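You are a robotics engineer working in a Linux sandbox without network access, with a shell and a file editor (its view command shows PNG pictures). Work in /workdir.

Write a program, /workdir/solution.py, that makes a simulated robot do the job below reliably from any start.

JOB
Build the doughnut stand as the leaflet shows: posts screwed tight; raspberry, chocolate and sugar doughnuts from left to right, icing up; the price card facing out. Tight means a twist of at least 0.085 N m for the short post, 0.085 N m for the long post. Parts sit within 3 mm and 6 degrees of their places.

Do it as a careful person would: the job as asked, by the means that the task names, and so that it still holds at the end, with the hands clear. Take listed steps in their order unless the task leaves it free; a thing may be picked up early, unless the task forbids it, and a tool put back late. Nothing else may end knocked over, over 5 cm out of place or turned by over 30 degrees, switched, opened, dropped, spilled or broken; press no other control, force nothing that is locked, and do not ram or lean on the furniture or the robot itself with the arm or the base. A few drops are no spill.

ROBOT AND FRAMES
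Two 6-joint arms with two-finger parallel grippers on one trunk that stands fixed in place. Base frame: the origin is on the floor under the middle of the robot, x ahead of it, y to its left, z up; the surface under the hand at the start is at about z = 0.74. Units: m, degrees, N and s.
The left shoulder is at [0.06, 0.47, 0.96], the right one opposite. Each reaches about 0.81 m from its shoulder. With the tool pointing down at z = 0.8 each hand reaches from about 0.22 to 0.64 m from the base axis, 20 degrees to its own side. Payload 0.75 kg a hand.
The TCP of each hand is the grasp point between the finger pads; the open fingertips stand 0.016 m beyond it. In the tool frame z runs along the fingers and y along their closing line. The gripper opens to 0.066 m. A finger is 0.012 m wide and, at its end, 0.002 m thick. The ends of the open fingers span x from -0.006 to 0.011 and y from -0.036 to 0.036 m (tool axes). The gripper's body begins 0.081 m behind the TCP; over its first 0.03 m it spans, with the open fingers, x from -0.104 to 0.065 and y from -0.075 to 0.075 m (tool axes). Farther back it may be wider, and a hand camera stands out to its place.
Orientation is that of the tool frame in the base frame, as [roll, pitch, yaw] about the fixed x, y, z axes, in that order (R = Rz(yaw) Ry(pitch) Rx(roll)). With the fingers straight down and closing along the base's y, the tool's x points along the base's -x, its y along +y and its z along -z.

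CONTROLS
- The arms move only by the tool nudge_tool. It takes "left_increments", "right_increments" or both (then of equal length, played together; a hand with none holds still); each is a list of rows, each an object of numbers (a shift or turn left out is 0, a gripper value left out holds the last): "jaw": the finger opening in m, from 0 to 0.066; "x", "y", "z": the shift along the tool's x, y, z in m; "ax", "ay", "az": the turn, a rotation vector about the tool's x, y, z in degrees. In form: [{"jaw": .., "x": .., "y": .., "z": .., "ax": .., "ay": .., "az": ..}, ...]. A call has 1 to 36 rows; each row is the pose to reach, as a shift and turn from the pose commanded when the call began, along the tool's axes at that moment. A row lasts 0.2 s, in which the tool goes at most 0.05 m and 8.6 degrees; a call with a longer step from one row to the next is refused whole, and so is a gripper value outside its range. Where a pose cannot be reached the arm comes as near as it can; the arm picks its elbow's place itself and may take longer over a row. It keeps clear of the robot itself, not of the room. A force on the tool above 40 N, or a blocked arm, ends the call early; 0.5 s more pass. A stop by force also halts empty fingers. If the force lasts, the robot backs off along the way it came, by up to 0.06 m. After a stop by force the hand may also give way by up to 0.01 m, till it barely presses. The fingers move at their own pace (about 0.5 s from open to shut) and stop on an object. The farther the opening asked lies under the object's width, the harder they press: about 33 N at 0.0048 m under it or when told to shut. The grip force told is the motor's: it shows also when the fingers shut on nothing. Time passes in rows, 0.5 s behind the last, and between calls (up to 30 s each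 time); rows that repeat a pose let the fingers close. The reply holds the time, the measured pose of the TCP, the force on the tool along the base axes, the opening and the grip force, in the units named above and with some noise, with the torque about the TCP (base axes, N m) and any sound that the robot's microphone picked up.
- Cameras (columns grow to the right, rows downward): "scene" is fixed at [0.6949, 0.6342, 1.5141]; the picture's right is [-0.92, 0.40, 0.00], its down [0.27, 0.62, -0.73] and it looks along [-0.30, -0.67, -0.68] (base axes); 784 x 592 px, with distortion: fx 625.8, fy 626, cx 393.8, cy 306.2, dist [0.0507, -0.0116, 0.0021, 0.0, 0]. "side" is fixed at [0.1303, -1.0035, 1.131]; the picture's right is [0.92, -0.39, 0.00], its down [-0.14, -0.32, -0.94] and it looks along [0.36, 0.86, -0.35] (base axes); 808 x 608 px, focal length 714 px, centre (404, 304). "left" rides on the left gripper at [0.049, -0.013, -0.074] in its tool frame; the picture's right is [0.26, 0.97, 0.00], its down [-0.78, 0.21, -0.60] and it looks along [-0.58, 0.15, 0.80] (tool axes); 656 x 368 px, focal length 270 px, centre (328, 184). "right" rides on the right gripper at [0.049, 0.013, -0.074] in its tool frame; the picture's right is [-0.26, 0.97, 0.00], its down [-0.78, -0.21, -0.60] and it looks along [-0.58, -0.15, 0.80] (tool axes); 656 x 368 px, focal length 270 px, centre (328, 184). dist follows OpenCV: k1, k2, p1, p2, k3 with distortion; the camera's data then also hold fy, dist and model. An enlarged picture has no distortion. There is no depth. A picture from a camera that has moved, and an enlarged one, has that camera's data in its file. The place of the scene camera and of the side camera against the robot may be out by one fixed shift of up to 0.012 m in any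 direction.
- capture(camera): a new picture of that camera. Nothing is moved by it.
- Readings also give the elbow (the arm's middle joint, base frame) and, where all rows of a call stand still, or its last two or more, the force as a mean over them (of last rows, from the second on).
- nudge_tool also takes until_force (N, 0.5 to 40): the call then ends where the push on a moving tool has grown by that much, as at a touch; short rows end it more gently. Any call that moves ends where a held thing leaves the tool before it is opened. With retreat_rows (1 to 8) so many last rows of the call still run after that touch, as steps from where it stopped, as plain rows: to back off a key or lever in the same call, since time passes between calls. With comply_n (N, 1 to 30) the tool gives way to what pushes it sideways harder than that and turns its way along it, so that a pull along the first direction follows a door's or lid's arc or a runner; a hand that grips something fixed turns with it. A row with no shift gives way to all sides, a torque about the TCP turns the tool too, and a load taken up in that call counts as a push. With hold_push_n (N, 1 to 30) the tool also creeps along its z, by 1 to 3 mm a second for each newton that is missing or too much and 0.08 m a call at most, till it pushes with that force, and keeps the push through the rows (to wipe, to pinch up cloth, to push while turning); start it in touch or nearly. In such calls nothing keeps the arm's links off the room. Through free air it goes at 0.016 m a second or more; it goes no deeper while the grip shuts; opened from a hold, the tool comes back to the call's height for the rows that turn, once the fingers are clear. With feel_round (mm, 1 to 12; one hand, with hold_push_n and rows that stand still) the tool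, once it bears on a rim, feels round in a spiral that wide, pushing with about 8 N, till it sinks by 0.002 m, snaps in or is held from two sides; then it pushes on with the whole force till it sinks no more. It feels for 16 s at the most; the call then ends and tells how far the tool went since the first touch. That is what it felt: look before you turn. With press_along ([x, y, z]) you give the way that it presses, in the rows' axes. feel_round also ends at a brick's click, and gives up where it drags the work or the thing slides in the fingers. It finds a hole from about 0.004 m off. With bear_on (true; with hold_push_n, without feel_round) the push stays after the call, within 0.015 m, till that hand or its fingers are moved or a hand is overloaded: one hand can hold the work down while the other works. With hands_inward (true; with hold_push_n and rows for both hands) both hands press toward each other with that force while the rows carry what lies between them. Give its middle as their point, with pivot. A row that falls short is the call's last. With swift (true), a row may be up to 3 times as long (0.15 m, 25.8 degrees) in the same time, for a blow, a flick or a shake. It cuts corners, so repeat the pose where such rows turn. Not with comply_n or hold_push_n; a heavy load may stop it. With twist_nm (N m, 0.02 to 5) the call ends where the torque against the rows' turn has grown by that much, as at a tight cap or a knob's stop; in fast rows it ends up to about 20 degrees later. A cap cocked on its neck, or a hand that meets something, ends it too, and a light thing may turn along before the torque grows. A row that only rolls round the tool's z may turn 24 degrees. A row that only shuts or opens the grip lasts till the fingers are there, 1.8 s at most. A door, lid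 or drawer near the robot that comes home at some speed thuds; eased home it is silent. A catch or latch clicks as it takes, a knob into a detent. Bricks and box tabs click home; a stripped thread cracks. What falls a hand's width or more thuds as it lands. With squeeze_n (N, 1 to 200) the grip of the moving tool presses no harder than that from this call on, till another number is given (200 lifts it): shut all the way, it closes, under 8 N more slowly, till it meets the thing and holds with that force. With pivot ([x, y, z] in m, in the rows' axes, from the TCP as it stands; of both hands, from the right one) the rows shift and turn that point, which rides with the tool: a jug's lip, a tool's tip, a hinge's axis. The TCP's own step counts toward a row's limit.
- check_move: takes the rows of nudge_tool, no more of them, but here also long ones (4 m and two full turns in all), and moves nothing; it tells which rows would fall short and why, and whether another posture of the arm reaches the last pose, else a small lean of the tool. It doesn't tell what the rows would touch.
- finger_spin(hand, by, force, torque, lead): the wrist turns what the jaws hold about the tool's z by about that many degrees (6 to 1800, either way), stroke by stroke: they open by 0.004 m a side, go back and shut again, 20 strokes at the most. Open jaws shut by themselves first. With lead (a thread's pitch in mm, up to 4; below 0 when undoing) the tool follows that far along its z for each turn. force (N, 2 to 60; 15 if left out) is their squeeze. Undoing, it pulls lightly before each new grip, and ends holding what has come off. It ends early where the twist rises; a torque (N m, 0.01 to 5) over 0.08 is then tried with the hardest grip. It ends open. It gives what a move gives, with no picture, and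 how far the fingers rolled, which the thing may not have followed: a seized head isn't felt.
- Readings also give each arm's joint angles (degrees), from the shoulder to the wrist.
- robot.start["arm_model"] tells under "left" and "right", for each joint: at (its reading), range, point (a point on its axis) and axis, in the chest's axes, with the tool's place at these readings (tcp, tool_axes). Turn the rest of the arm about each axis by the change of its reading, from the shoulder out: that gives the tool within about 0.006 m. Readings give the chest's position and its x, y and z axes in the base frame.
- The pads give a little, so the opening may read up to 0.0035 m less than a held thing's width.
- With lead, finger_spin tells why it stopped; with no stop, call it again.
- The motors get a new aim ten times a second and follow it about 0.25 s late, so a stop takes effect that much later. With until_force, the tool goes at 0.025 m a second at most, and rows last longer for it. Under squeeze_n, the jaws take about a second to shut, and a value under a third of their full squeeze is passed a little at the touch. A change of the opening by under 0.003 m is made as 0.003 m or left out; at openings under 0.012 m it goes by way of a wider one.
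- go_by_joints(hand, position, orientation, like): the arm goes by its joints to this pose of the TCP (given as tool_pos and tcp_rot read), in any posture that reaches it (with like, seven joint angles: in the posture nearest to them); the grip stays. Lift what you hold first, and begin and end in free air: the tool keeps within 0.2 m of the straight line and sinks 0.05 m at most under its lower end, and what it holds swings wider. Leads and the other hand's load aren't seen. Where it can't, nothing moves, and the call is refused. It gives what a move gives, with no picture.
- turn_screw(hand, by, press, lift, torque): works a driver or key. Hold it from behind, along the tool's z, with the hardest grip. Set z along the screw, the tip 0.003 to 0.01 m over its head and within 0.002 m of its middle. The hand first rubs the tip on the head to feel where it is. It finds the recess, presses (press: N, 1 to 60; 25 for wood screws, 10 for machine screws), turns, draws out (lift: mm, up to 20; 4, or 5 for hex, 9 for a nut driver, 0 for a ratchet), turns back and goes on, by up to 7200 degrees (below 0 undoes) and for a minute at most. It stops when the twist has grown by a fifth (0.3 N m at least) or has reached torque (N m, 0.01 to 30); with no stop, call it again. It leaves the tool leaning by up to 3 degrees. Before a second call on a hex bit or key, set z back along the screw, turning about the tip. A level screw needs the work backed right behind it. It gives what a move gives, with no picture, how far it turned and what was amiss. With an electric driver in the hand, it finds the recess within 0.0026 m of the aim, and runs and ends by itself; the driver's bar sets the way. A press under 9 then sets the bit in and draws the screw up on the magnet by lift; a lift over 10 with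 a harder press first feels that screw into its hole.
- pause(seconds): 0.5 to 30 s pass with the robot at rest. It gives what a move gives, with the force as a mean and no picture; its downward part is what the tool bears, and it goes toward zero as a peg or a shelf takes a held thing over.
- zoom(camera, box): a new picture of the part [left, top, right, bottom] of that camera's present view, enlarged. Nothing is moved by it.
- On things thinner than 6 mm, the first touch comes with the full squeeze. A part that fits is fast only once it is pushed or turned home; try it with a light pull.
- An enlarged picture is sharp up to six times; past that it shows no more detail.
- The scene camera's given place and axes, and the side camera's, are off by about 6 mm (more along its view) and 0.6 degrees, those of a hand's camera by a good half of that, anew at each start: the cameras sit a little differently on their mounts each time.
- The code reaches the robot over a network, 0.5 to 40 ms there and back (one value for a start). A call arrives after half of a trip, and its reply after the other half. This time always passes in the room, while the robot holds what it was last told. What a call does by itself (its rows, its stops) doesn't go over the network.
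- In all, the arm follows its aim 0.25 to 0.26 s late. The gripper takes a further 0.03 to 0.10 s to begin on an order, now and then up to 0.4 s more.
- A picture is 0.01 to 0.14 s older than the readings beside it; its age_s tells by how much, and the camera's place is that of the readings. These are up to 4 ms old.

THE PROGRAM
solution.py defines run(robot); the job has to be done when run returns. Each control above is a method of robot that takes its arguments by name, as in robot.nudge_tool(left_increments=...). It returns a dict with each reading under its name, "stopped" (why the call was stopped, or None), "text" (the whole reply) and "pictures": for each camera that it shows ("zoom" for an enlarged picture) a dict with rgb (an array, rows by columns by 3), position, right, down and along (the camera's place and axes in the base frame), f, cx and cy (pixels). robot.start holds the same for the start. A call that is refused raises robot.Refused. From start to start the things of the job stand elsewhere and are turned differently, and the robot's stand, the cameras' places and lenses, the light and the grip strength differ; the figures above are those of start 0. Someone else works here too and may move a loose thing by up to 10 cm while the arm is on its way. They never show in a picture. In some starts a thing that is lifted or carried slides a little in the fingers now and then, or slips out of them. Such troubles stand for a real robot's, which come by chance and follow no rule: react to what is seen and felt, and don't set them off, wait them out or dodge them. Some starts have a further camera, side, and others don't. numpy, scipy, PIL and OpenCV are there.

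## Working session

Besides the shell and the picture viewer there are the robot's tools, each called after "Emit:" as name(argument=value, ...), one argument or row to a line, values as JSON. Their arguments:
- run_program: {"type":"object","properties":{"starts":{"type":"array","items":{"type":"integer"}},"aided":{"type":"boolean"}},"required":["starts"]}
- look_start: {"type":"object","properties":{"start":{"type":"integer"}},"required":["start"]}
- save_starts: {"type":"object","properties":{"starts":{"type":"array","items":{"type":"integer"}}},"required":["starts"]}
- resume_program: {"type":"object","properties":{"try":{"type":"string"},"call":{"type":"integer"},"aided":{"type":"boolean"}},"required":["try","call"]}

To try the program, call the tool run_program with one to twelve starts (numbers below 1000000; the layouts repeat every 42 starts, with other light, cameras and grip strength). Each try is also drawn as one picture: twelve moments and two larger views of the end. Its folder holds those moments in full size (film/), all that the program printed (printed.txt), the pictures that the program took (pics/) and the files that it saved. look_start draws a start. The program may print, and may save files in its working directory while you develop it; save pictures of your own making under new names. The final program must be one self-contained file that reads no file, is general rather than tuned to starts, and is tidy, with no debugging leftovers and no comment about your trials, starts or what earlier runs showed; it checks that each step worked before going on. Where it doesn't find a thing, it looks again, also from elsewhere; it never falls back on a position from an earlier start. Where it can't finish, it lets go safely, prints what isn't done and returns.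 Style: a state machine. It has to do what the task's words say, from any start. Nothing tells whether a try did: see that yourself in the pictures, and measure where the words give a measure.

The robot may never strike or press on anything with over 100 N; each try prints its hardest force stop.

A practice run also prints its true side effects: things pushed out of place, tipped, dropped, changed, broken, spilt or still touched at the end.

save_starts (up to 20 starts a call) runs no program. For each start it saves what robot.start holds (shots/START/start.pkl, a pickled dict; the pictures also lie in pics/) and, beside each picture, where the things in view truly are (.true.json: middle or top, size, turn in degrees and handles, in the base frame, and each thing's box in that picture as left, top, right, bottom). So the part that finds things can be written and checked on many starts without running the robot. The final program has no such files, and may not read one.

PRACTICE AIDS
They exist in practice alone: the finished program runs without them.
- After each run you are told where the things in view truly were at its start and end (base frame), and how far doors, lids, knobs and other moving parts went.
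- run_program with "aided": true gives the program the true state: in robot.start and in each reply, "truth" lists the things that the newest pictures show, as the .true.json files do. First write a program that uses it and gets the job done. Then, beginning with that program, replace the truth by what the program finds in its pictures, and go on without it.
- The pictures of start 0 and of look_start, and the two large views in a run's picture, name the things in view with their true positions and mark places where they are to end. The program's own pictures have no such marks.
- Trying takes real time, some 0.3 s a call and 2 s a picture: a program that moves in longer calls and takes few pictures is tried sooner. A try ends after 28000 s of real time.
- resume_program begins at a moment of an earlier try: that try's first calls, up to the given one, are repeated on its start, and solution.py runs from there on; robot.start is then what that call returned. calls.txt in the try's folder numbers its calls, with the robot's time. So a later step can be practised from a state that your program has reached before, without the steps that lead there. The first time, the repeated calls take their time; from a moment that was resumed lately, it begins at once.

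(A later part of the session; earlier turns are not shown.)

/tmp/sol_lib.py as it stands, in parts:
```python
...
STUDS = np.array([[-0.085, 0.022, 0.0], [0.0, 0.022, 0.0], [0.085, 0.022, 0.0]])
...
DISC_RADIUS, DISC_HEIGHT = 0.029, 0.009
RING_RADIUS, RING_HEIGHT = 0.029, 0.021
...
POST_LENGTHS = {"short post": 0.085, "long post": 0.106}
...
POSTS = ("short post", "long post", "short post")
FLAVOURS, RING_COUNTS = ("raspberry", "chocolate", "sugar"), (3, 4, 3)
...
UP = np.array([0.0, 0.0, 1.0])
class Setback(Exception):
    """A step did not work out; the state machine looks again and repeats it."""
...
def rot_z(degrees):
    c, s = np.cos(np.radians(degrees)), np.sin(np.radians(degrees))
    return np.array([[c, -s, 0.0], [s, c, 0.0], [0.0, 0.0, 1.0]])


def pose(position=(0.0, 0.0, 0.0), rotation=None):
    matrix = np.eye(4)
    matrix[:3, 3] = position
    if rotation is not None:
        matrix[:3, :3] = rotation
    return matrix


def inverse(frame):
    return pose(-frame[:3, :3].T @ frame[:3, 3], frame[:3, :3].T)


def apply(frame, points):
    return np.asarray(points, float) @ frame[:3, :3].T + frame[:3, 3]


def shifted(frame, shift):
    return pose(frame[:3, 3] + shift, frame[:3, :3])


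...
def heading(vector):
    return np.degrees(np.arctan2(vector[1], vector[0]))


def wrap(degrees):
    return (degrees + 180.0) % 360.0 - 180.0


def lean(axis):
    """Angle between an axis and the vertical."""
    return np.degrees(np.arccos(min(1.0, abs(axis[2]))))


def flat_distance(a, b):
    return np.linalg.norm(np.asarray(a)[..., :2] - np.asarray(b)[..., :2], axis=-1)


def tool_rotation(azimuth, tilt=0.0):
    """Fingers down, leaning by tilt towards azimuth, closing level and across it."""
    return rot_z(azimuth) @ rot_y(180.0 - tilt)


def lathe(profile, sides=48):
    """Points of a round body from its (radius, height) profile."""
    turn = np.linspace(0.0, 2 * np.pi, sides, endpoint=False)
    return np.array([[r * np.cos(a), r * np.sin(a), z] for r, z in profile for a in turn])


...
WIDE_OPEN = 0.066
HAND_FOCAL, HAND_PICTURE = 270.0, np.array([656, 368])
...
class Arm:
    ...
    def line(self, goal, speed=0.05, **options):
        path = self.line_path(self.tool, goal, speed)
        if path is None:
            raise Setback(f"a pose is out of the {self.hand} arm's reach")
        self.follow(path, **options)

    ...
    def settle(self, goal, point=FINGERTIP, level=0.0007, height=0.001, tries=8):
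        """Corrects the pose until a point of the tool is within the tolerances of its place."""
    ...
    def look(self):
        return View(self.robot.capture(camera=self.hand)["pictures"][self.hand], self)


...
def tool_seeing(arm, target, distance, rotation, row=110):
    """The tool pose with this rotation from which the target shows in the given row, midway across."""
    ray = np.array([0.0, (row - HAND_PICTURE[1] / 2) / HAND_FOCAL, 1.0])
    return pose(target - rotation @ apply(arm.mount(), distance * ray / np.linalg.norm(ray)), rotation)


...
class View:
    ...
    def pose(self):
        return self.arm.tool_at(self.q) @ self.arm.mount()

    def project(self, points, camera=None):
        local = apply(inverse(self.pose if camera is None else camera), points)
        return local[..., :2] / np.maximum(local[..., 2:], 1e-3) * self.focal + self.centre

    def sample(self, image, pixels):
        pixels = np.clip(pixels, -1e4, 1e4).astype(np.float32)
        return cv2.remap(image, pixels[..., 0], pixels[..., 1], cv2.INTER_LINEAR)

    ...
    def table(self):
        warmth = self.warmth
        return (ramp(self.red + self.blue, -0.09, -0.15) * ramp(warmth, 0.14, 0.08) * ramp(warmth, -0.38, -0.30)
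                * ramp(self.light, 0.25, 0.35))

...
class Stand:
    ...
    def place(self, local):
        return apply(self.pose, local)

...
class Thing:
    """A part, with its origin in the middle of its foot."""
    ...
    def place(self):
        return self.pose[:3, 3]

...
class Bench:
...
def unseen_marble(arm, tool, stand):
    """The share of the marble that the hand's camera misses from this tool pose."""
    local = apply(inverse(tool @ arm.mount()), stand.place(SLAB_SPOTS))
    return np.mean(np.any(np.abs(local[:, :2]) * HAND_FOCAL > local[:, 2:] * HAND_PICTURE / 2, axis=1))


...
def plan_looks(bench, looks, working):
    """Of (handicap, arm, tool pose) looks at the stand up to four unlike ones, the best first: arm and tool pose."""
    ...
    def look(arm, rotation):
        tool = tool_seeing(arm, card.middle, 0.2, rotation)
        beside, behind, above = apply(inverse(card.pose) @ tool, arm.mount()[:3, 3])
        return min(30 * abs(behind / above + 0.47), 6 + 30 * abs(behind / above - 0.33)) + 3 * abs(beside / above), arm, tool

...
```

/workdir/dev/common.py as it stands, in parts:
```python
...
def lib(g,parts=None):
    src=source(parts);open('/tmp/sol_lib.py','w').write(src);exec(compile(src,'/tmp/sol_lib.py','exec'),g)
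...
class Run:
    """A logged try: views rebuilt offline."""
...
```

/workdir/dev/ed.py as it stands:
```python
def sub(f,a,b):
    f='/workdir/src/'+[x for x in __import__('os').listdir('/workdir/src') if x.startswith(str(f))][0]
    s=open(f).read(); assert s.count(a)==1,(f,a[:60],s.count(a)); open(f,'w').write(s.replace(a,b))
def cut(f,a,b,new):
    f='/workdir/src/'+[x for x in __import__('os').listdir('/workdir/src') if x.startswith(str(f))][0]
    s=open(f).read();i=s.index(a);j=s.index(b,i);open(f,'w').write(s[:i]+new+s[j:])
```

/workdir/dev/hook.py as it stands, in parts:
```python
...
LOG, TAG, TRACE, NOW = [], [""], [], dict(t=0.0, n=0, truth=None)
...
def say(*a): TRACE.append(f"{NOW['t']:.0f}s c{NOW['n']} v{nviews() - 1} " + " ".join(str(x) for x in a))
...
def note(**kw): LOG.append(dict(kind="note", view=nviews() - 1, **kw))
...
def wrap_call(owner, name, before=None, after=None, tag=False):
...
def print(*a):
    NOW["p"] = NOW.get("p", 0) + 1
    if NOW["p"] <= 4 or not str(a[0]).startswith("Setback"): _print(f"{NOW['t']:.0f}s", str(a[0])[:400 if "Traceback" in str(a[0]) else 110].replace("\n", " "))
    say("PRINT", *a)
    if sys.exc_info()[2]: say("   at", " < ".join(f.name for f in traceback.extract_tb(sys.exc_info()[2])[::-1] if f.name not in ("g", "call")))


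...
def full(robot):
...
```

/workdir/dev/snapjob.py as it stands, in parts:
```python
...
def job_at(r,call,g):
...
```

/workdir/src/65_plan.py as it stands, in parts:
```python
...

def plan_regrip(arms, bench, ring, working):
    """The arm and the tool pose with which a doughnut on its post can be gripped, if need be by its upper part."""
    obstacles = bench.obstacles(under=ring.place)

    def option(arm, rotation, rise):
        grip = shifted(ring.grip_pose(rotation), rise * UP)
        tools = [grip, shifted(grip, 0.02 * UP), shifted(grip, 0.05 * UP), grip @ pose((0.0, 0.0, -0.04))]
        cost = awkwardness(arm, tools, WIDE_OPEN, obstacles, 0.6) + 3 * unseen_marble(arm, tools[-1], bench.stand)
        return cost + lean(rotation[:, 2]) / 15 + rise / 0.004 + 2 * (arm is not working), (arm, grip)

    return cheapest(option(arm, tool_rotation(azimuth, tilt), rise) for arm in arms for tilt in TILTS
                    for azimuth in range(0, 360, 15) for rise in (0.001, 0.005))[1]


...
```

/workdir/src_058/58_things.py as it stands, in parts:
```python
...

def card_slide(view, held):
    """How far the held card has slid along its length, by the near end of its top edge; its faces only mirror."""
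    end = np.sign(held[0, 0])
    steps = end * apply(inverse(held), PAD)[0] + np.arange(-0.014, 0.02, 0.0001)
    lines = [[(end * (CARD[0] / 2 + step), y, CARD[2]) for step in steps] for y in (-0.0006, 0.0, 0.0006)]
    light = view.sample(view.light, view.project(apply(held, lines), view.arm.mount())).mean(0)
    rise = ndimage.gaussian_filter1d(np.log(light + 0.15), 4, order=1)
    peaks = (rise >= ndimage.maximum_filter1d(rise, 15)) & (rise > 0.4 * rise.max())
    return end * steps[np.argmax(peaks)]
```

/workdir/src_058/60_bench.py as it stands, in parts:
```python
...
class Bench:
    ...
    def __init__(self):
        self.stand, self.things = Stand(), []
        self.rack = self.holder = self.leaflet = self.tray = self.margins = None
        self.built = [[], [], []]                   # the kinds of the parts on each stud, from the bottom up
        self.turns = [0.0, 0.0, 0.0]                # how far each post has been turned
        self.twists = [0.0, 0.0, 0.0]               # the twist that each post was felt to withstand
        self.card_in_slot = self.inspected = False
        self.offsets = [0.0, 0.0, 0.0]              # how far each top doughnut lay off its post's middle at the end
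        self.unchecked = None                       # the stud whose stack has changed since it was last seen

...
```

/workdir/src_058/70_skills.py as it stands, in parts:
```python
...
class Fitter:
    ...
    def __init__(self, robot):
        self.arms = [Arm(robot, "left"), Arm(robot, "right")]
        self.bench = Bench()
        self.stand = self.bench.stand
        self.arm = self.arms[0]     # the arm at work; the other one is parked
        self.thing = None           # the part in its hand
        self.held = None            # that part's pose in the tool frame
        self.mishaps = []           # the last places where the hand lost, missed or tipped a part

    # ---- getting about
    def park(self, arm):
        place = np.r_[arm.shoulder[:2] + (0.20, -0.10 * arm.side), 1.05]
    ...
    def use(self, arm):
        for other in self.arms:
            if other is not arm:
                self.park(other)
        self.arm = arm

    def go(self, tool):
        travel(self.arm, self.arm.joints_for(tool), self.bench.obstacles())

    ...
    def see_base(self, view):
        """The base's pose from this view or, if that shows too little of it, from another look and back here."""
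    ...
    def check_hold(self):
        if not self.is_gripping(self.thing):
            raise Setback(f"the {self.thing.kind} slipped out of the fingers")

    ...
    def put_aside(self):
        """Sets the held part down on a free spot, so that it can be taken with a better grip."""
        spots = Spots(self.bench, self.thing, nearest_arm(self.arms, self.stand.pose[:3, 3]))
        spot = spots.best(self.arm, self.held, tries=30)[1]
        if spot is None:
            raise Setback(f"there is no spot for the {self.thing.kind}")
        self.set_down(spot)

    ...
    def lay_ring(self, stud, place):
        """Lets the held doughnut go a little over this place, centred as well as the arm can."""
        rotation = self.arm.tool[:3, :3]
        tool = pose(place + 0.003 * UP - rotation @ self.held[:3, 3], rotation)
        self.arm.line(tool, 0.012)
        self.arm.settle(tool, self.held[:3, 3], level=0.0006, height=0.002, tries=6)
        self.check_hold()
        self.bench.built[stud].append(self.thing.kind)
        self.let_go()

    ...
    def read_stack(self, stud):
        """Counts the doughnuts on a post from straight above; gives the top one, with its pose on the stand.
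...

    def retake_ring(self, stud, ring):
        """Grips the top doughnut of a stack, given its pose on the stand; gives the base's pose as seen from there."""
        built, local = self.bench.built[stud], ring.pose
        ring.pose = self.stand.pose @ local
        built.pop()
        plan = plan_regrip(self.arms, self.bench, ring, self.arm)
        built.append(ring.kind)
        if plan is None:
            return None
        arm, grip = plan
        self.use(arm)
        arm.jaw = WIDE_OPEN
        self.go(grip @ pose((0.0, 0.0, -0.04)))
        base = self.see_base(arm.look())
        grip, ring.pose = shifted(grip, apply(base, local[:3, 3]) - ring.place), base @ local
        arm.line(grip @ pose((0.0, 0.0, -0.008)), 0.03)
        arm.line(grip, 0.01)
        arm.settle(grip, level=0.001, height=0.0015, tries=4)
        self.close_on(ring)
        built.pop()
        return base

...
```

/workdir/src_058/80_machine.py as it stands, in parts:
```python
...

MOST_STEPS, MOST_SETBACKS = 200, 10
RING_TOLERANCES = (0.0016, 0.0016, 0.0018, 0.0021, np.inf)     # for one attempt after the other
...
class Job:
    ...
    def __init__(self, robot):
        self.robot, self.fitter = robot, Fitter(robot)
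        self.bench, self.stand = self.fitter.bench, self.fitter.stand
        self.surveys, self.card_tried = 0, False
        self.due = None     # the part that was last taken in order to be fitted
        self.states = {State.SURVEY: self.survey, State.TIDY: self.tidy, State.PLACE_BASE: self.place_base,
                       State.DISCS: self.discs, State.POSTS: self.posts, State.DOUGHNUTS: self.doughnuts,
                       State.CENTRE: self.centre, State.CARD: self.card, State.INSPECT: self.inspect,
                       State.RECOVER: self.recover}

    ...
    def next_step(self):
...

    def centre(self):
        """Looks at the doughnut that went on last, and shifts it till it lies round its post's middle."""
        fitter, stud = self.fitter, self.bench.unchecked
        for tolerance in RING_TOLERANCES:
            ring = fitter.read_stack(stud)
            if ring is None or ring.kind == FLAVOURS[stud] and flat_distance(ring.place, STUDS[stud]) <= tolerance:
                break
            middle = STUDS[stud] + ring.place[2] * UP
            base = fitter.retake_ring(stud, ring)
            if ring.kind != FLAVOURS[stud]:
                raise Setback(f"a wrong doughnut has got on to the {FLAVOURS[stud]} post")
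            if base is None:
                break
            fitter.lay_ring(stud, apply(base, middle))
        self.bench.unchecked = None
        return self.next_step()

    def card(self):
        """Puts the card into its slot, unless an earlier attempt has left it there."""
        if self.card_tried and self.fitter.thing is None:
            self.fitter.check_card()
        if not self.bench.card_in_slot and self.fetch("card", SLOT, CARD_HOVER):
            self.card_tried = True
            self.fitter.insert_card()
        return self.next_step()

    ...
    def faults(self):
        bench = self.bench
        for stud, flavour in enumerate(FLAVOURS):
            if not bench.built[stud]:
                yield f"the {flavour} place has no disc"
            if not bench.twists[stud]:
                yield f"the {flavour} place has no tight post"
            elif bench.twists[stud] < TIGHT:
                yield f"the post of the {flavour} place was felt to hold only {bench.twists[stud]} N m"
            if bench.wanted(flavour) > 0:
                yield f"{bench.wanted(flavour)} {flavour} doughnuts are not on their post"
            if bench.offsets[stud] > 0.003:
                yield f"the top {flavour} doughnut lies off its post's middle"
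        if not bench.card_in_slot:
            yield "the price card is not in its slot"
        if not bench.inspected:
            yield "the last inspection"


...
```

View /workdir/out/a.png

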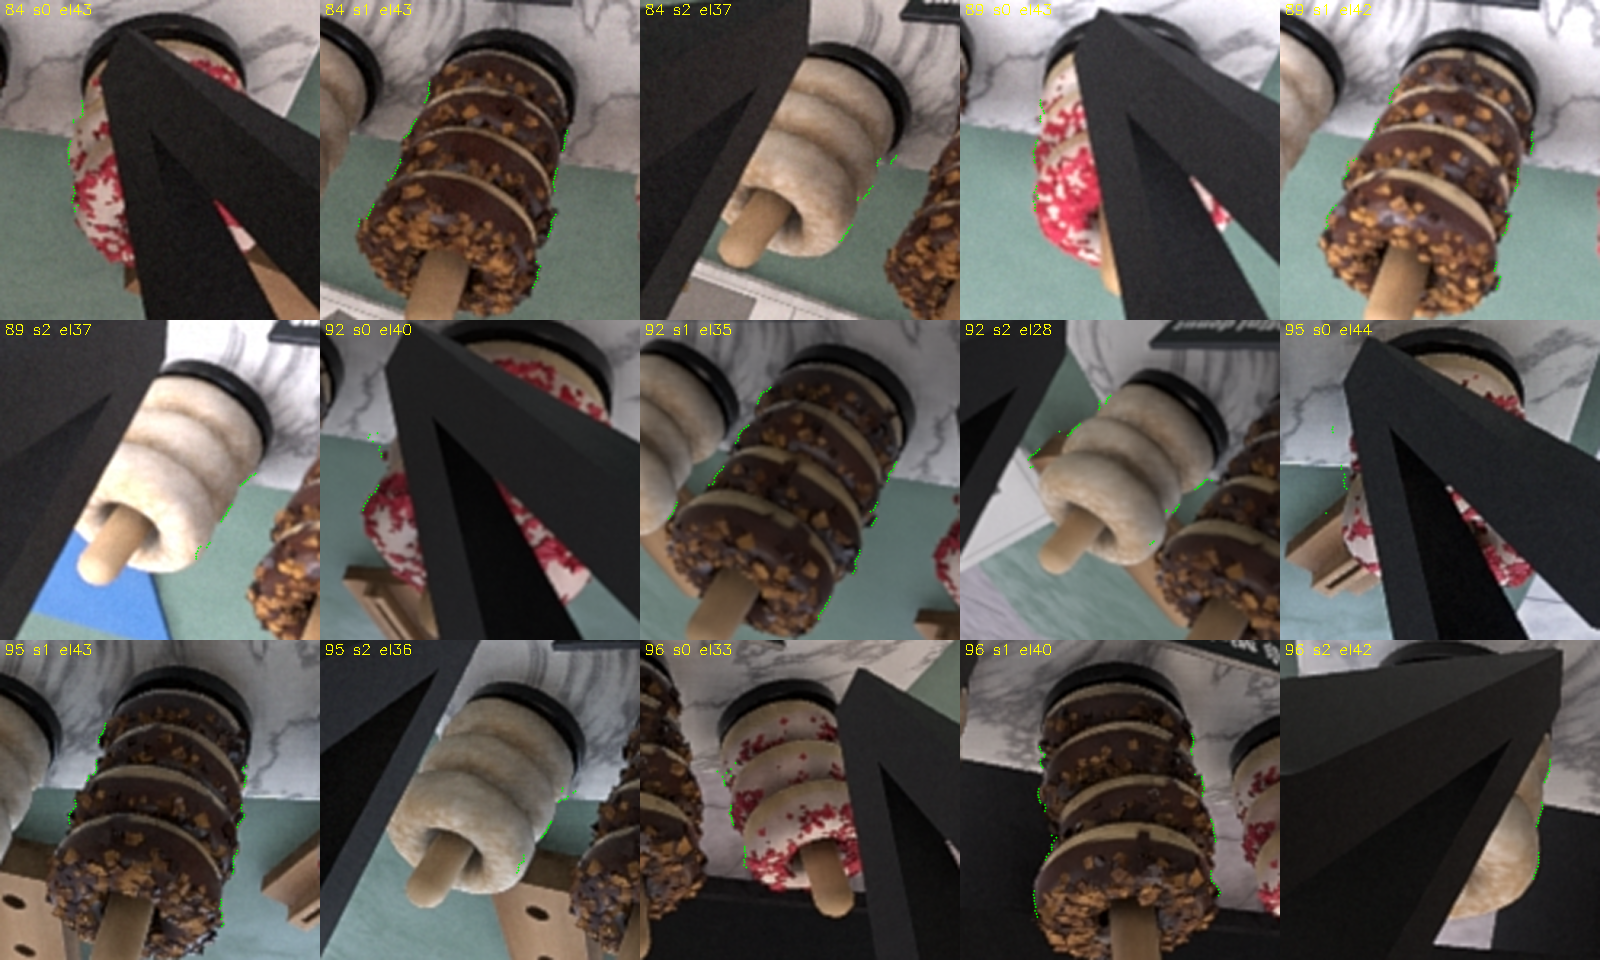

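```bash
cd /workdir; sed -n 61,101p src/35_room.py; cat src/20_geom.py | sed -n 1,79p; sed -n 75,173p src/60_bench.py; grep -n "def state_of" -A6 dev/hook.py
```

```text
    places, due = np.array([tool[:3, 3] for tool in tools]), 0.025
    for end in (0, -1):
        granted = np.minimum(gaps[end], gaps[end][gaps[end] > 0].min()) - 0.003
        due = np.minimum(due, granted + 0.2 * np.maximum(np.linalg.norm(places - places[end], axis=1, keepdims=True) - 0.04, 0))
    return np.min(gaps - due)


def travel(arm, goal, obstacles, speed=0.2):
    """Takes the arm to these joints by the lowest route that is clear."""
    if goal is None:
        raise Setback(f"a pose is out of the {arm.hand} arm's reach")
    obstacles, routes = list(obstacles) + [GROUND], []
    for height in (0.0, 0.82, 0.86, 0.90, 0.94, 0.98, 1.04, 1.10):
        corners = [raised(arm, arm.tool, height), raised(arm, arm.tool_at(goal), height), goal] if height else [goal]
        if any(corner is None for corner in corners):
            continue
        routes.append((route_clearance(arm, corners, obstacles), corners))
        if routes[-1][0] >= 0:
            break
    spare, corners = max(routes, key=lambda route: route[0])
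    if spare < -0.015:
        raise Setback(f"the {arm.hand} arm has no clear route")
    arm.glide(corners, speed)


def tool_seeing(arm, target, distance, rotation, row=110):
    """The tool pose with this rotation from which the target shows in the given row, midway across."""
    ray = np.array([0.0, (row - HAND_PICTURE[1] / 2) / HAND_FOCAL, 1.0])
    return pose(target - rotation @ apply(arm.mount(), distance * ray / np.linalg.norm(ray)), rotation)


def viewpoint(arm, target, distance, obstacles, turn=0.0, least_tilt=-10):
    """Joints from which the hand's camera looks at the target as steeply as it can; None if it cannot."""
    for tilt in range(least_tilt, 51, 10):
        tool = tool_seeing(arm, target, distance, tool_rotation(arm.bearing(target), tilt) @ rot_z(turn))
        q = arm.joints_for(tool)
        if q is not None and q[4] > 12 and clearance(apply(tool, moving_points(arm)), obstacles) > 0.02:
            return q
    return None


# ---------------------------------------------------------------- geometry
def rot_y(degrees):
    c, s = np.cos(np.radians(degrees)), np.sin(np.radians(degrees))
    return np.array([[c, 0.0, s], [0.0, 1.0, 0.0], [-s, 0.0, c]])


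def rot_z(degrees):
    c, s = np.cos(np.radians(degrees)), np.sin(np.radians(degrees))
    return np.array([[c, -s, 0.0], [s, c, 0.0], [0.0, 0.0, 1.0]])


def pose(position=(0.0, 0.0, 0.0), rotation=None):
    matrix = np.eye(4)
    matrix[:3, 3] = position
    if rotation is not None:
        matrix[:3, :3] = rotation
    return matrix


def inverse(frame):
    return pose(-frame[:3, :3].T @ frame[:3, 3], frame[:3, :3].T)


def apply(frame, points):
    return np.asarray(points, float) @ frame[:3, :3].T + frame[:3, 3]


def shifted(frame, shift):
    return pose(frame[:3, 3] + shift, frame[:3, :3])


def levelled(frame, height):
    return pose(np.r_[frame[:2, 3], height], rot_z(heading(frame[:3, 0])))


def from_twist(twist):
    """Pose from a shift (m) and a rotation vector (degrees)."""
    return pose(twist[:3], cv2.Rodrigues(np.radians(np.asarray(twist[3:6], float)))[0])


def to_twist(frame):
    return np.r_[frame[:3, 3], Rotation.from_matrix(frame[:3, :3]).as_rotvec(degrees=True)]


def heading(vector):
    return np.degrees(np.arctan2(vector[1], vector[0]))


def wrap(degrees):
    return (degrees + 180.0) % 360.0 - 180.0


def lean(axis):
    """Angle between an axis and the vertical."""
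    return np.degrees(np.arccos(min(1.0, abs(axis[2]))))


def flat_distance(a, b):
    return np.linalg.norm(np.asarray(a)[..., :2] - np.asarray(b)[..., :2], axis=-1)


def tool_rotation(azimuth, tilt=0.0):
    """Fingers down, leaning by tilt towards azimuth, closing level and across it."""
    return rot_z(azimuth) @ rot_y(180.0 - tilt)


def lathe(profile, sides=48):
    """Points of a round body from its (radius, height) profile."""
    turn = np.linspace(0.0, 2 * np.pi, sides, endpoint=False)
    return np.array([[r * np.cos(a), r * np.sin(a), z] for r, z in profile for a in turn])


def block(low, high, step=np.inf):
    """Points on the surface of a box, at most step apart."""
    axes = [np.linspace(a, b, max(2, int(np.ceil((b - a) / step)) + 1)) for a, b in zip(low, high)]
    points = np.stack(np.meshgrid(*axes, indexing="ij"), -1).reshape(-1, 3)
    return points[(np.isclose(points, low) | np.isclose(points, high)).any(1)]


    def wanted(self, kind):
        """How many of a kind the stand still lacks; any doughnut that is not in sight may lie overturned."""
        if kind == OVERTURNED:
            return sum(map(self.missing, FLAVOURS))
        return PART_COUNTS[kind] - sum(kinds.count(kind) for kinds in self.built)

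    def loose(self, kind):
        """The surest sightings of a kind, no more of them than are still wanted."""
        return [thing for thing in self.things if thing.kind == kind][:self.wanted(kind)]

    def missing(self, kind):
        return self.wanted(kind) - len(self.loose(kind))

    def parts(self):
        return [thing for kind in KINDS for thing in self.loose(kind)]

    def strays(self):
        """The parts that lie awry or icing down, or on top of something."""
        return [thing for thing in self.parts() if thing.kind != "card"
                and (thing.kind == OVERTURNED or not thing.is_upright or thing.place[2] > TRAY + 0.01)]

    def adopt(self, thing):
        """Takes note of a part that has been found; False if it is known already or none of its kind is missing."""
        known = self.parts()
        if not self.missing(thing.kind) or any(np.linalg.norm(other.middle - thing.middle) < 0.012 for other in known):
            return False
        self.things = [thing] + [other for other in self.things
                                 if other in known or flat_distance(other.place, thing.place) > 0.04]
        return True

    def open_floor(self):
        """The cells of the map where a loose part can be."""
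        behind = apply(inverse(self.leaflet), np.dstack([MAP, np.zeros(MAP.shape[:2])]))[..., 0]
        return (self.margins > 0) & (behind < 0.2)

    def read(self, atlas):
        """Finds the fixtures anew, with the card and the round parts that lie on the table."""
        if self.tray is None:
            self.leaflet, self.margins = spot_leaflet(atlas), table_margins(atlas)
        self.tray = spot_tray(atlas)
        allowed = self.open_floor() & (footprint_gap(MAP, self.stand_obstacles()[0]) > 0.01)
        self.read_rack(atlas, allowed)
        allowed &= footprint_gap(MAP, box_on_table(self.rack, RACK)) > 0.012
        sightings = spot_round_things(atlas, allowed)
        self.read_holder(atlas, allowed, sightings)
        self.things = [Thing(kind, pose(np.r_[place, self.floor_at(place)])) for kind, place, _ in sightings
                       if footprint_gap(place, box_on_table(self.holder, HOLDER)) > 0.012]
        if not self.card_in_slot:
            self.things.append(Thing("card", self.holder @ pose((0.0, 0.0, HOLDER_FLOOR))))

    def read_posts(self, atlas):
        """Sees which posts stand in the rack, and which stand loose on their studs."""
        feet = [self.rack @ pose((x, 0.0, RACK_FLOOR)) for x in RACK_HOLES]
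        self.things += [Thing(kind, foot) for foot in feet for kind in [atlas.post_at(foot[:3, 3])] if kind]
        for stud, kinds in enumerate(self.built):
            if kinds and not self.twists[stud]:
                stands = atlas.post_at(self.stand.place(STUDS[stud] + THREAD_START * UP)) is not None
                kinds[1:], self.turns[stud] = [POSTS[stud]] * stands, self.turns[stud] * stands

    def seek(self, kind, views):
        """The likeliest sightings of a part that has fallen or has been put aside."""
        tall = self.stand_obstacles()[1:] + [thing.obstacle() for thing in self.things if thing.kind in POSTS]
        known = tall + self.fixtures()[1:3]
        atlas = Atlas(views, [prism_points(part, self.floor_at(part[:2]), 0.003) for part in known])
        allowed = self.open_floor()
        allowed &= np.min([footprint_gap(MAP, part) for part in known + self.fixtures()[:1]], axis=0) > 0.003
        allowed &= np.min([flat_distance(MAP, shoulder) for shoulder in SHOULDERS.values()], axis=0) < 0.76
        for thing in self.parts():
            allowed &= flat_distance(MAP, thing.place) > (0.035 if kind in POSTS else 0.025)
        if kind in POSTS:
            place, score = spot_standing_post(atlas, allowed)
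            foot = np.r_[place, self.floor_at(place)]
            sightings = [(pose(foot), score * (atlas.post_at(foot) == kind))]
            sightings += [spot_lying_post(atlas, POST_LENGTHS[kind], floor, allowed) for floor in FLOORS]
        else:
            sightings = [(pose(np.r_[place, floor]), score) for floor in FLOORS
                         for seen, place, score in spot_round_things(atlas, allowed, floor, "plain", 0.3)
                         if (seen == "disc") == (kind == "disc")]
        return [Thing(kind, frame) for frame, score in sorted(sightings, key=lambda sighting: -sighting[1])[:3] if score > 0.3]

    def read_rack(self, atlas, allowed):
        guess, score = spot_block(RACK, *(atlas.layer(rating, TABLE + RACK[2]) for rating in ("warm", "ground")), allowed)
        if score < 0.55:
            raise Setback("the rack of posts is not in sight")
        self.rack = fit_shape(atlas.nearest(guess[:3, 3], 6), RACK_SHAPE, guess, (0.01, 0.01, 0.0002, 0.01, 0.01, 4),
                              rate_rack, (0.012, 0.005, 0.003))[0]

    def read_holder(self, atlas, allowed, sightings):
        likely = allowed * (1.0 if self.holder is None else flat_distance(MAP, self.holder[:3, 3]) < 0.13)
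        for _, place, score in sightings:
            likely = likely * (1 - 0.5 * ramp(score, 0.8, 0.9) * (flat_distance(MAP, place) < 0.04))
        warm, ground = (atlas.layer(rating, TABLE + HOLDER[2]) for rating in ("warm", "ground"))
        holder, score = spot_block(HOLDER, np.maximum(warm, 0.8 * (1 - ground)), ground, likely)
        if score > 0.55:
            self.holder = holder
        elif self.holder is None:
            raise Setback("the card's holder is not in sight")


70:def state_of(b):
71-    d = {k: v for k, v in vars(b).items() if k not in ("stand", "things")}
72-    return pickle.loads(pickle.dumps(dict(d, pose=b.stand.pose, veins=b.stand.veins, things=[(t.kind, t.pose) for t in b.things])))
73-wrap_call(Thing, "fit", after=_fit)
74-def _held(r, t, view, held):
75-    say("   held", t.kind, (r[0][:3, 3] - held[:3, 3]) * 1e3, mm(r[0] @ inverse(held))[3:], "s%.2f" % r[1])
76-    note(what="fit", thing=t.kind, views=[view.index], guess=held, found=r[0], support=r[1], held=True, tag=TAG[0])
```

```bash
cd /workdir/dev; cat > e.py <<'EOF'
from ed import *
sub(58,'''def card_slide(view, held):''','''class Flank:
    """How a doughnut looks from the side while it is the top one of its stack, and where on the stand it lies then."""

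    POINTS = lathe([(0.018 + 0.011 * np.cos(a), RING_HEIGHT / 2 + 0.011 * np.sin(a)) for a in np.radians(range(-45, 46, 5))], 180)
    POINTS = POINTS[np.abs(heading(POINTS.T)) < 75]
    SHIFTS = 0.0004 * np.array([(x, y, 0) for x in range(-15, 16) for y in range(-15, 16)])

    def __init__(self, view, base, place):
        self.place, self.facing = place, heading(apply(inverse(base), view.pose[:3, 3]) - place)
        self.grains = self.grain(view, [base @ pose(place, rot_z(self.facing + turn)) for turn in range(-20, 21)])

    def grain(self, view, frames):
        """For each pose of the doughnut, the fine pattern of light and shade that the view shows on its flank."""
        light = np.log(view.light + 0.1)
        samples = view.sample(light - cv2.GaussianBlur(light, (0, 0), 3),
                              view.project(np.array([apply(frame, self.POINTS) for frame in frames])))
        samples -= samples.mean(1, keepdims=True)
        return samples / (np.linalg.norm(samples, axis=1, keepdims=True) + 1e-6)

    def find(self, view, base):
        """How well a later view from the same place shows the doughnut, and how far it has shifted."""
        likeness = self.grain(view, [base @ pose(self.place + shift, rot_z(self.facing)) for shift in self.SHIFTS]) @ self.grains.T
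        return likeness.max(), self.SHIFTS[likeness.max(1).argmax()]


def card_slide(view, held):''')
sub(65,'''def plan_regrip(arms, bench, ring, working):
    """The arm and the tool pose with which a doughnut on its post can be gripped, if need be by its upper part."""
''','''def plan_side_view(arms, bench, stud, working, last):
    """Ways to see a stack from the side, past its neighbours; first the last one, which is given on the stand."""
    middle, yaw = bench.stand.place(STUDS[stud] + 0.04 * UP), heading(bench.stand.pose[:3, 0])
    looks = [(abs(aside) / 20 + abs(tilt - 15) / 5, arm,
              tool_seeing(arm, middle, 0.18, tool_rotation(yaw + side + aside, tilt), HAND_PICTURE[1] / 2))
             for arm in arms for side in (90, -90) for aside in range(-45, 46, 15) for tilt in (8, 15, 22)]
    return plan_looks(bench, looks + [(-30.0, arm, bench.stand.pose @ tool) for arm, tool in last], working)


def plan_regrip(arms, bench, ring, working, lift):
    """The arm and the tool pose with which a doughnut on its post can be lifted, if need be by its upper part."""
''')
sub(65,"shifted(grip, 0.02 * UP), shifted(grip, 0.05 * UP), grip @","shifted(grip, 0.02 * UP), shifted(grip, lift * UP), grip @")
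sub(70,'''        self.mishaps = []           # the last places where the hand lost, missed or tipped a part
''','''        self.mishaps = []           # the last places where the hand lost, missed or tipped a part
        self.side_views = [[], [], []]  # for each stack, the arm and the tool pose on the stand of its last side view
        self.flanks = [[], [], []]      # and how its doughnuts looked from there
''')
sub(70,'''        self.arm.settle(tool, self.held[:3, 3], level=0.0006, height=0.002, tries=6)
''','''        self.arm.settle(tool, self.held[:3, 3], level=0.0006, height=0.002, tries=5)
        self.arm.settle(tool, self.held[:3, 3], level=0.0015, height=0.002, tries=4)
''')
cut(70,'    def retake_ring(self, stud, ring):','''        if plan is None:
            return None
        arm, grip = plan''','''    def is_upset(self, stud, top):
        """Whether a doughnut under the top one has been pushed off its post's middle since it was laid."""
        ways = plan_side_view(self.arms, self.bench, stud, self.arm, self.side_views[stud])
        if not ways:
            return False
        arm, tool = ways[0]
        self.side_views[stud] = [(arm, inverse(self.stand.pose) @ tool)]
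        self.use(arm)
        arm.jaw = WIDE_OPEN
        self.go(tool)
        view = arm.look()
        base, beneath = self.see_base(view), [flank for flank in self.flanks[stud] if flank.place[2] < top.place[2] - 0.01]
        self.flanks[stud] = beneath + [Flank(view, base, top.place)]
        return any(likeness < 0.45 or np.linalg.norm(shift) > 0.001 and flat_distance(flank.place + shift, STUDS[stud]) > 0.0022
                   for flank in beneath for likeness, shift in [flank.find(view, base)])

    def take_off(self, stud, top):
        """Lifts the top doughnut off its post and sets it down on the table."""
        lift = DISC_HEIGHT + POST_LENGTHS[POSTS[stud]] + 0.015 - top.place[2]
        if self.retake_ring(stud, top, lift) is None:
            raise Setback("no hand can take the doughnut off its post")
        self.arm.line(shifted(self.arm.tool, lift * UP), 0.03)
        self.check_hold()
        self.put_aside()

    def retake_ring(self, stud, top, lift=0.05):
        """Grips the top doughnut of a stack, given its pose on the stand; gives the base's pose as seen from there."""
        built, ring = self.bench.built[stud], Thing(top.kind, self.stand.pose @ top.pose)
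        built.pop()
        plan = plan_regrip(self.arms, self.bench, ring, self.arm, lift)
        built.append(ring.kind)
''')
sub(70,"shifted(grip, apply(base, local[:3, 3]) - ring.place), base @ local","shifted(grip, apply(base, top.place) - ring.place), base @ top.pose")
cut(80,'    def centre(self):','    def card(self):','''    def centre(self):
        """Shifts the doughnut that went on last till it lies round its post's middle.

        It comes off again if it is the wrong one, or if one beneath it has to be set right.
        """
        fitter, bench, stud = self.fitter, self.bench, self.bench.unchecked
        for tolerance in RING_TOLERANCES:
            top = fitter.read_stack(stud)
            if top is None or top.kind != FLAVOURS[stud] or flat_distance(top.place, STUDS[stud]) <= tolerance:
                break
            base = fitter.retake_ring(stud, top)
            if base is None:
                break
            fitter.lay_ring(stud, apply(base, STUDS[stud] + top.place[2] * UP))
        bench.awry[stud] = top is not None and (top.kind != FLAVOURS[stud] or fitter.is_upset(stud, top))
        if bench.awry[stud] and self.removals < MOST_REMOVALS:
            self.removals += 1
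            fitter.take_off(stud, top)
        else:
            bench.unchecked = None
        return self.next_step()

''')
sub(80,"MOST_STEPS, MOST_SETBACKS = 200, 10","MOST_STEPS, MOST_SETBACKS, MOST_REMOVALS = 200, 12, 7")
sub(80,"self.surveys, self.card_tried = 0, False","self.surveys, self.removals, self.card_tried = 0, 0, False")
sub(80,'''            if bench.offsets[stud] > 0.003:
                yield f"the top {flavour} doughnut lies off its post's middle"
''','''            if bench.awry[stud] or bench.offsets[stud] > 0.003:
                yield f"a doughnut on the {flavour} post is out of place"
''')
sub(60,'''        self.unchecked = None  ''','''        self.awry = [False, False, False]           # whether each stack has a wrong doughnut, or a shifted lower one
        self.unchecked = None  ''')
EOF
python3 e.py; cat ed.py; grep -n "def retake_ring" -A26 ../src/70_skills.py; grep -n "def card" -B4 -A2 ../src/80_machine.py; cat >> hook.py <<'EOF'


def true_ring(stand, local):
    p = stand.place(local) + 0.0105 * UP
    c = [x for x in NOW["truth"] or [] if "dough" in x["name"] and np.linalg.norm(np.array(x["centre"]) - p) < 0.013]
    return np.r_[np.array(c[0]["centre"][:2]) * 1e3, c[0]["yaw"]] if c else np.full(3, np.nan)
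def _upset(f, stud, top): NOW["stand"] = f.stand
wrap_call(Fitter, "is_upset", tag=True, before=_upset, after=lambda r, f, stud, top: r and say("UPSET", stud))
wrap_call(Fitter, "take_off", tag=True, before=lambda f, stud, top: say("take_off", stud))
def _flank(r, s, view, base, place):
    s.true = true_ring(NOW["stand"], place); s.index = view.index; note(what="flank", base=base, place=place, true=s.true)
def _find(r, s, view, base):
    t = true_ring(NOW["stand"], s.place) - s.true
    say("   flank", view.arm.hand, round(s.place[2] / RING_HEIGHT + 0.5), "like %.2f" % r[0], (base[:3, :3] @ r[1])[:2] * 1e3, "true", t)
    note(what="flank_find", base=base, before=s.index, place=s.place, true=t)
wrap_call(Flank, "__init__", after=_flank)
wrap_call(Flank, "find", after=_find)
EOF
cat none.py; cat > t143.py <<'EOF'
from snapjob import *
lib(globals())
import time
for d in sorted(glob.glob('/workdir/runs/058*'))+sorted(glob.glob('/workdir/runs/057*'))[:7]:
    r=Run(d,globals());job=job_at(r,1000,globals());f,b=job.fitter,job.bench
    b.built=[['disc',POSTS[s]]+[FLAVOURS[s]]*RING_COUNTS[s] for s in range(3)]
    out=[]
    for stud in range(3):
        for w in f.arms:
            ways=plan_side_view(f.arms,b,stud,w,[])
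            a,t=ways[0];out.append(f"{a.hand[0]} {wrap(heading(t[:3,2])-heading(b.stand.pose[:3,0])):.0f}/{lean(t[:3,2]):.0f} u{unseen_marble(a,t,b.stand):.1f}")
    print(d[-11:],b.stand.pose[:2,3],round(heading(b.stand.pose[:3,0])),out)
EOF
python3 t143.py
```

```text
def sub(f,a,b):
    f='/workdir/src/'+[x for x in __import__('os').listdir('/workdir/src') if x.startswith(str(f))][0]
    s=open(f).read(); assert s.count(a)==1,(f,a[:60],s.count(a)); open(f,'w').write(s.replace(a,b))
def cut(f,a,b,new):
    f='/workdir/src/'+[x for x in __import__('os').listdir('/workdir/src') if x.startswith(str(f))][0]
    s=open(f).read();i=s.index(a);j=s.index(b,i);open(f,'w').write(s[:i]+new+s[j:])
549:    def retake_ring(self, stud, top, lift=0.05):
550-        """Grips the top doughnut of a stack, given its pose on the stand; gives the base's pose as seen from there."""
551-        built, ring = self.bench.built[stud], Thing(top.kind, self.stand.pose @ top.pose)
552-        built.pop()
553-        plan = plan_regrip(self.arms, self.bench, ring, self.arm, lift)
554-        built.append(ring.kind)
555-        if plan is None:
556-            return None
557-        arm, grip = plan
558-        self.use(arm)
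559-        arm.jaw = WIDE_OPEN
560-        self.go(grip @ pose((0.0, 0.0, -0.04)))
561-        base = self.see_base(arm.look())
562-        grip, ring.pose = shifted(grip, apply(base, top.place) - ring.place), base @ top.pose
563-        arm.line(grip @ pose((0.0, 0.0, -0.008)), 0.03)
564-        arm.line(grip, 0.01)
565-        arm.settle(grip, level=0.001, height=0.0015, tries=4)
566-        self.close_on(ring)
567-        built.pop()
568-        return base
569-
570-    def check_card(self):
571-        """Looks whether the card sits home in its slot; if it stands there awry, it is to be taken from there."""
572-        card, bench, cameras = Thing("card", self.stand.pose @ pose(SLOT)), self.bench, {}
573-        seen, support, bench.card_in_slot = pose(SLOT), 0.0, True
574-        for arm, tool in plan_facing(self.arms, bench, card, self.arm)[:3]:
575-            self.use(arm)
162-        else:
163-            bench.unchecked = None
164-        return self.next_step()
165-
166:    def card(self):
167-        """Puts the card into its slot, unless an earlier attempt has left it there."""
168-        if self.card_tried and self.fitter.thing is None:

058_start71 [0.45 0.17] -94 ['l 90/15 u0.1', 'l 90/15 u0.1', 'l 90/15 u0.0', 'l 90/15 u0.0', 'l 90/15 u0.0', 'r 135/15 u0.0']
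058_start73 [0.36 0.02] -67 ['l -90/15 u0.0', 'r 90/15 u0.0', 'l 90/15 u0.0', 'r 90/15 u0.0', 'l 60/15 u0.1', 'r 90/15 u0.1']
058_start84 [0.36 0.02] -63 ['l -90/15 u0.0', 'r 90/15 u0.0', 'l 90/15 u0.0', 'r 90/15 u0.0', 'l 60/15 u0.1', 'r 90/15 u0.1']
058_start86 [0.41 0.09] 61 ['l -90/15 u0.0', 'r 90/15 u0.0', 'l -90/15 u0.0', 'l -90/15 u0.0', 'l -90/15 u0.0', 'l -90/15 u0.0']
058_start89 [0.37 0.06] -84 ['l 90/15 u0.1', 'r 120/22 u0.2', 'l 90/15 u0.0', 'r 90/15 u0.0', 'l 90/15 u0.0', 'r 90/15 u0.1']
058_start92 [0.42 0.1 ] 11 ['l -90/15 u0.0', 'r 90/15 u0.0', 'l -90/15 u0.0', 'r 75/15 u0.0', 'l -90/15 u0.0', 'l -90/15 u0.0']
058_start95 [0.39 0.08] 4 ['l -90/15 u0.0', 'r 90/15 u0.0', 'l -90/15 u0.0', 'r 90/15 u0.0', 'l -90/15 u0.0', 'r 75/22 u0.2']
058_start96 [0.36 0.03] 91 ['l -90/15 u0.0', 'r -90/15 u0.0', 'l -90/15 u0.0', 'r -90/15 u0.0', 'l -90/15 u0.0', 'r -60/15 u0.1']
057_start61 [0.43 0.1 ] 84 ['l -90/15 u0.0', 'r -90/15 u0.0', 'l -90/15 u0.0', 'r -60/15 u0.0', 'l -90/15 u0.0', 'l -90/15 u0.0']
057_start62 [0.37 0.04] -84 ['l 90/15 u0.1', 'r 120/15 u0.1', 'l 90/15 u0.0', 'r 90/15 u0.0', 'l 75/15 u0.0', 'r 90/15 u0.1']
057_start65 [0.35 0.04] 87 ['l -90/15 u0.0', 'r -90/15 u0.0', 'l -90/15 u0.0', 'r -90/15 u0.0', 'l -90/15 u0.0', 'r -60/15 u0.1']
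057_start66 [0.38 0.05] 116 ['l -120/15 u0.1', 'r -90/15 u0.0', 'l -90/15 u0.0', 'r -90/15 u0.0', 'l -90/15 u0.0', 'r -90/15 u0.0']
057_start67 [0.38 0.03] 129 ['l 105/15 u0.2', 'r -90/15 u0.0', 'l 90/15 u0.0', 'r -90/15 u0.0', 'l -90/15 u0.0', 'r -90/15 u0.0']
057_start68 [0.43 0.13] -1 ['l -90/15 u0.0', 'r 90/15 u0.0', 'l -90/15 u0.0', 'r 75/22 u0.0', 'l -90/15 u0.0', 'l -90/15 u0.0']
057_start69 [0.44 0.12] 71 ['l -90/15 u0.0', 'r -75/15 u0.0', 'l -90/15 u0.0', 'l -90/15 u0.0', 'l -90/15 u0.0', 'l -90/15 u0.0']
```

```bash
cd /workdir; ls; wc -l src/*; ls runs | tail -12; cat dev/build.py
```

```text
dev
out
pics
runs
shots
solution.py
src
src_037
src_041
src_049
src_054
src_055
src_058
start0
    41 src/10_head.py
    79 src/20_geom.py
   271 src/30_arm.py
   101 src/35_room.py
   201 src/40_view.py
   188 src/45_atlas.py
   136 src/50_stand.py
   100 src/55_calib.py
   234 src/58_things.py
   174 src/60_bench.py
   397 src/65_plan.py
   629 src/70_skills.py
   240 src/80_machine.py
  2791 total
057_start67
057_start68
057_start69
057_start71
058_start71
058_start73
058_start84
058_start86
058_start89
058_start92
058_start95
058_start96
import sys;sys.path.insert(0,'/workdir/dev')
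from common import source
s=source()
if len(sys.argv)>1:
    s+=open('/workdir/dev/hook.py').read()+''.join(open(f'/workdir/dev/{a}.py').read() for a in sys.argv[1:])
else: s=s.rstrip()+'\n'
compile(s,'solution.py','exec');open('/workdir/solution.py','w').write(s);print(len(s.splitlines()),'lines')
```

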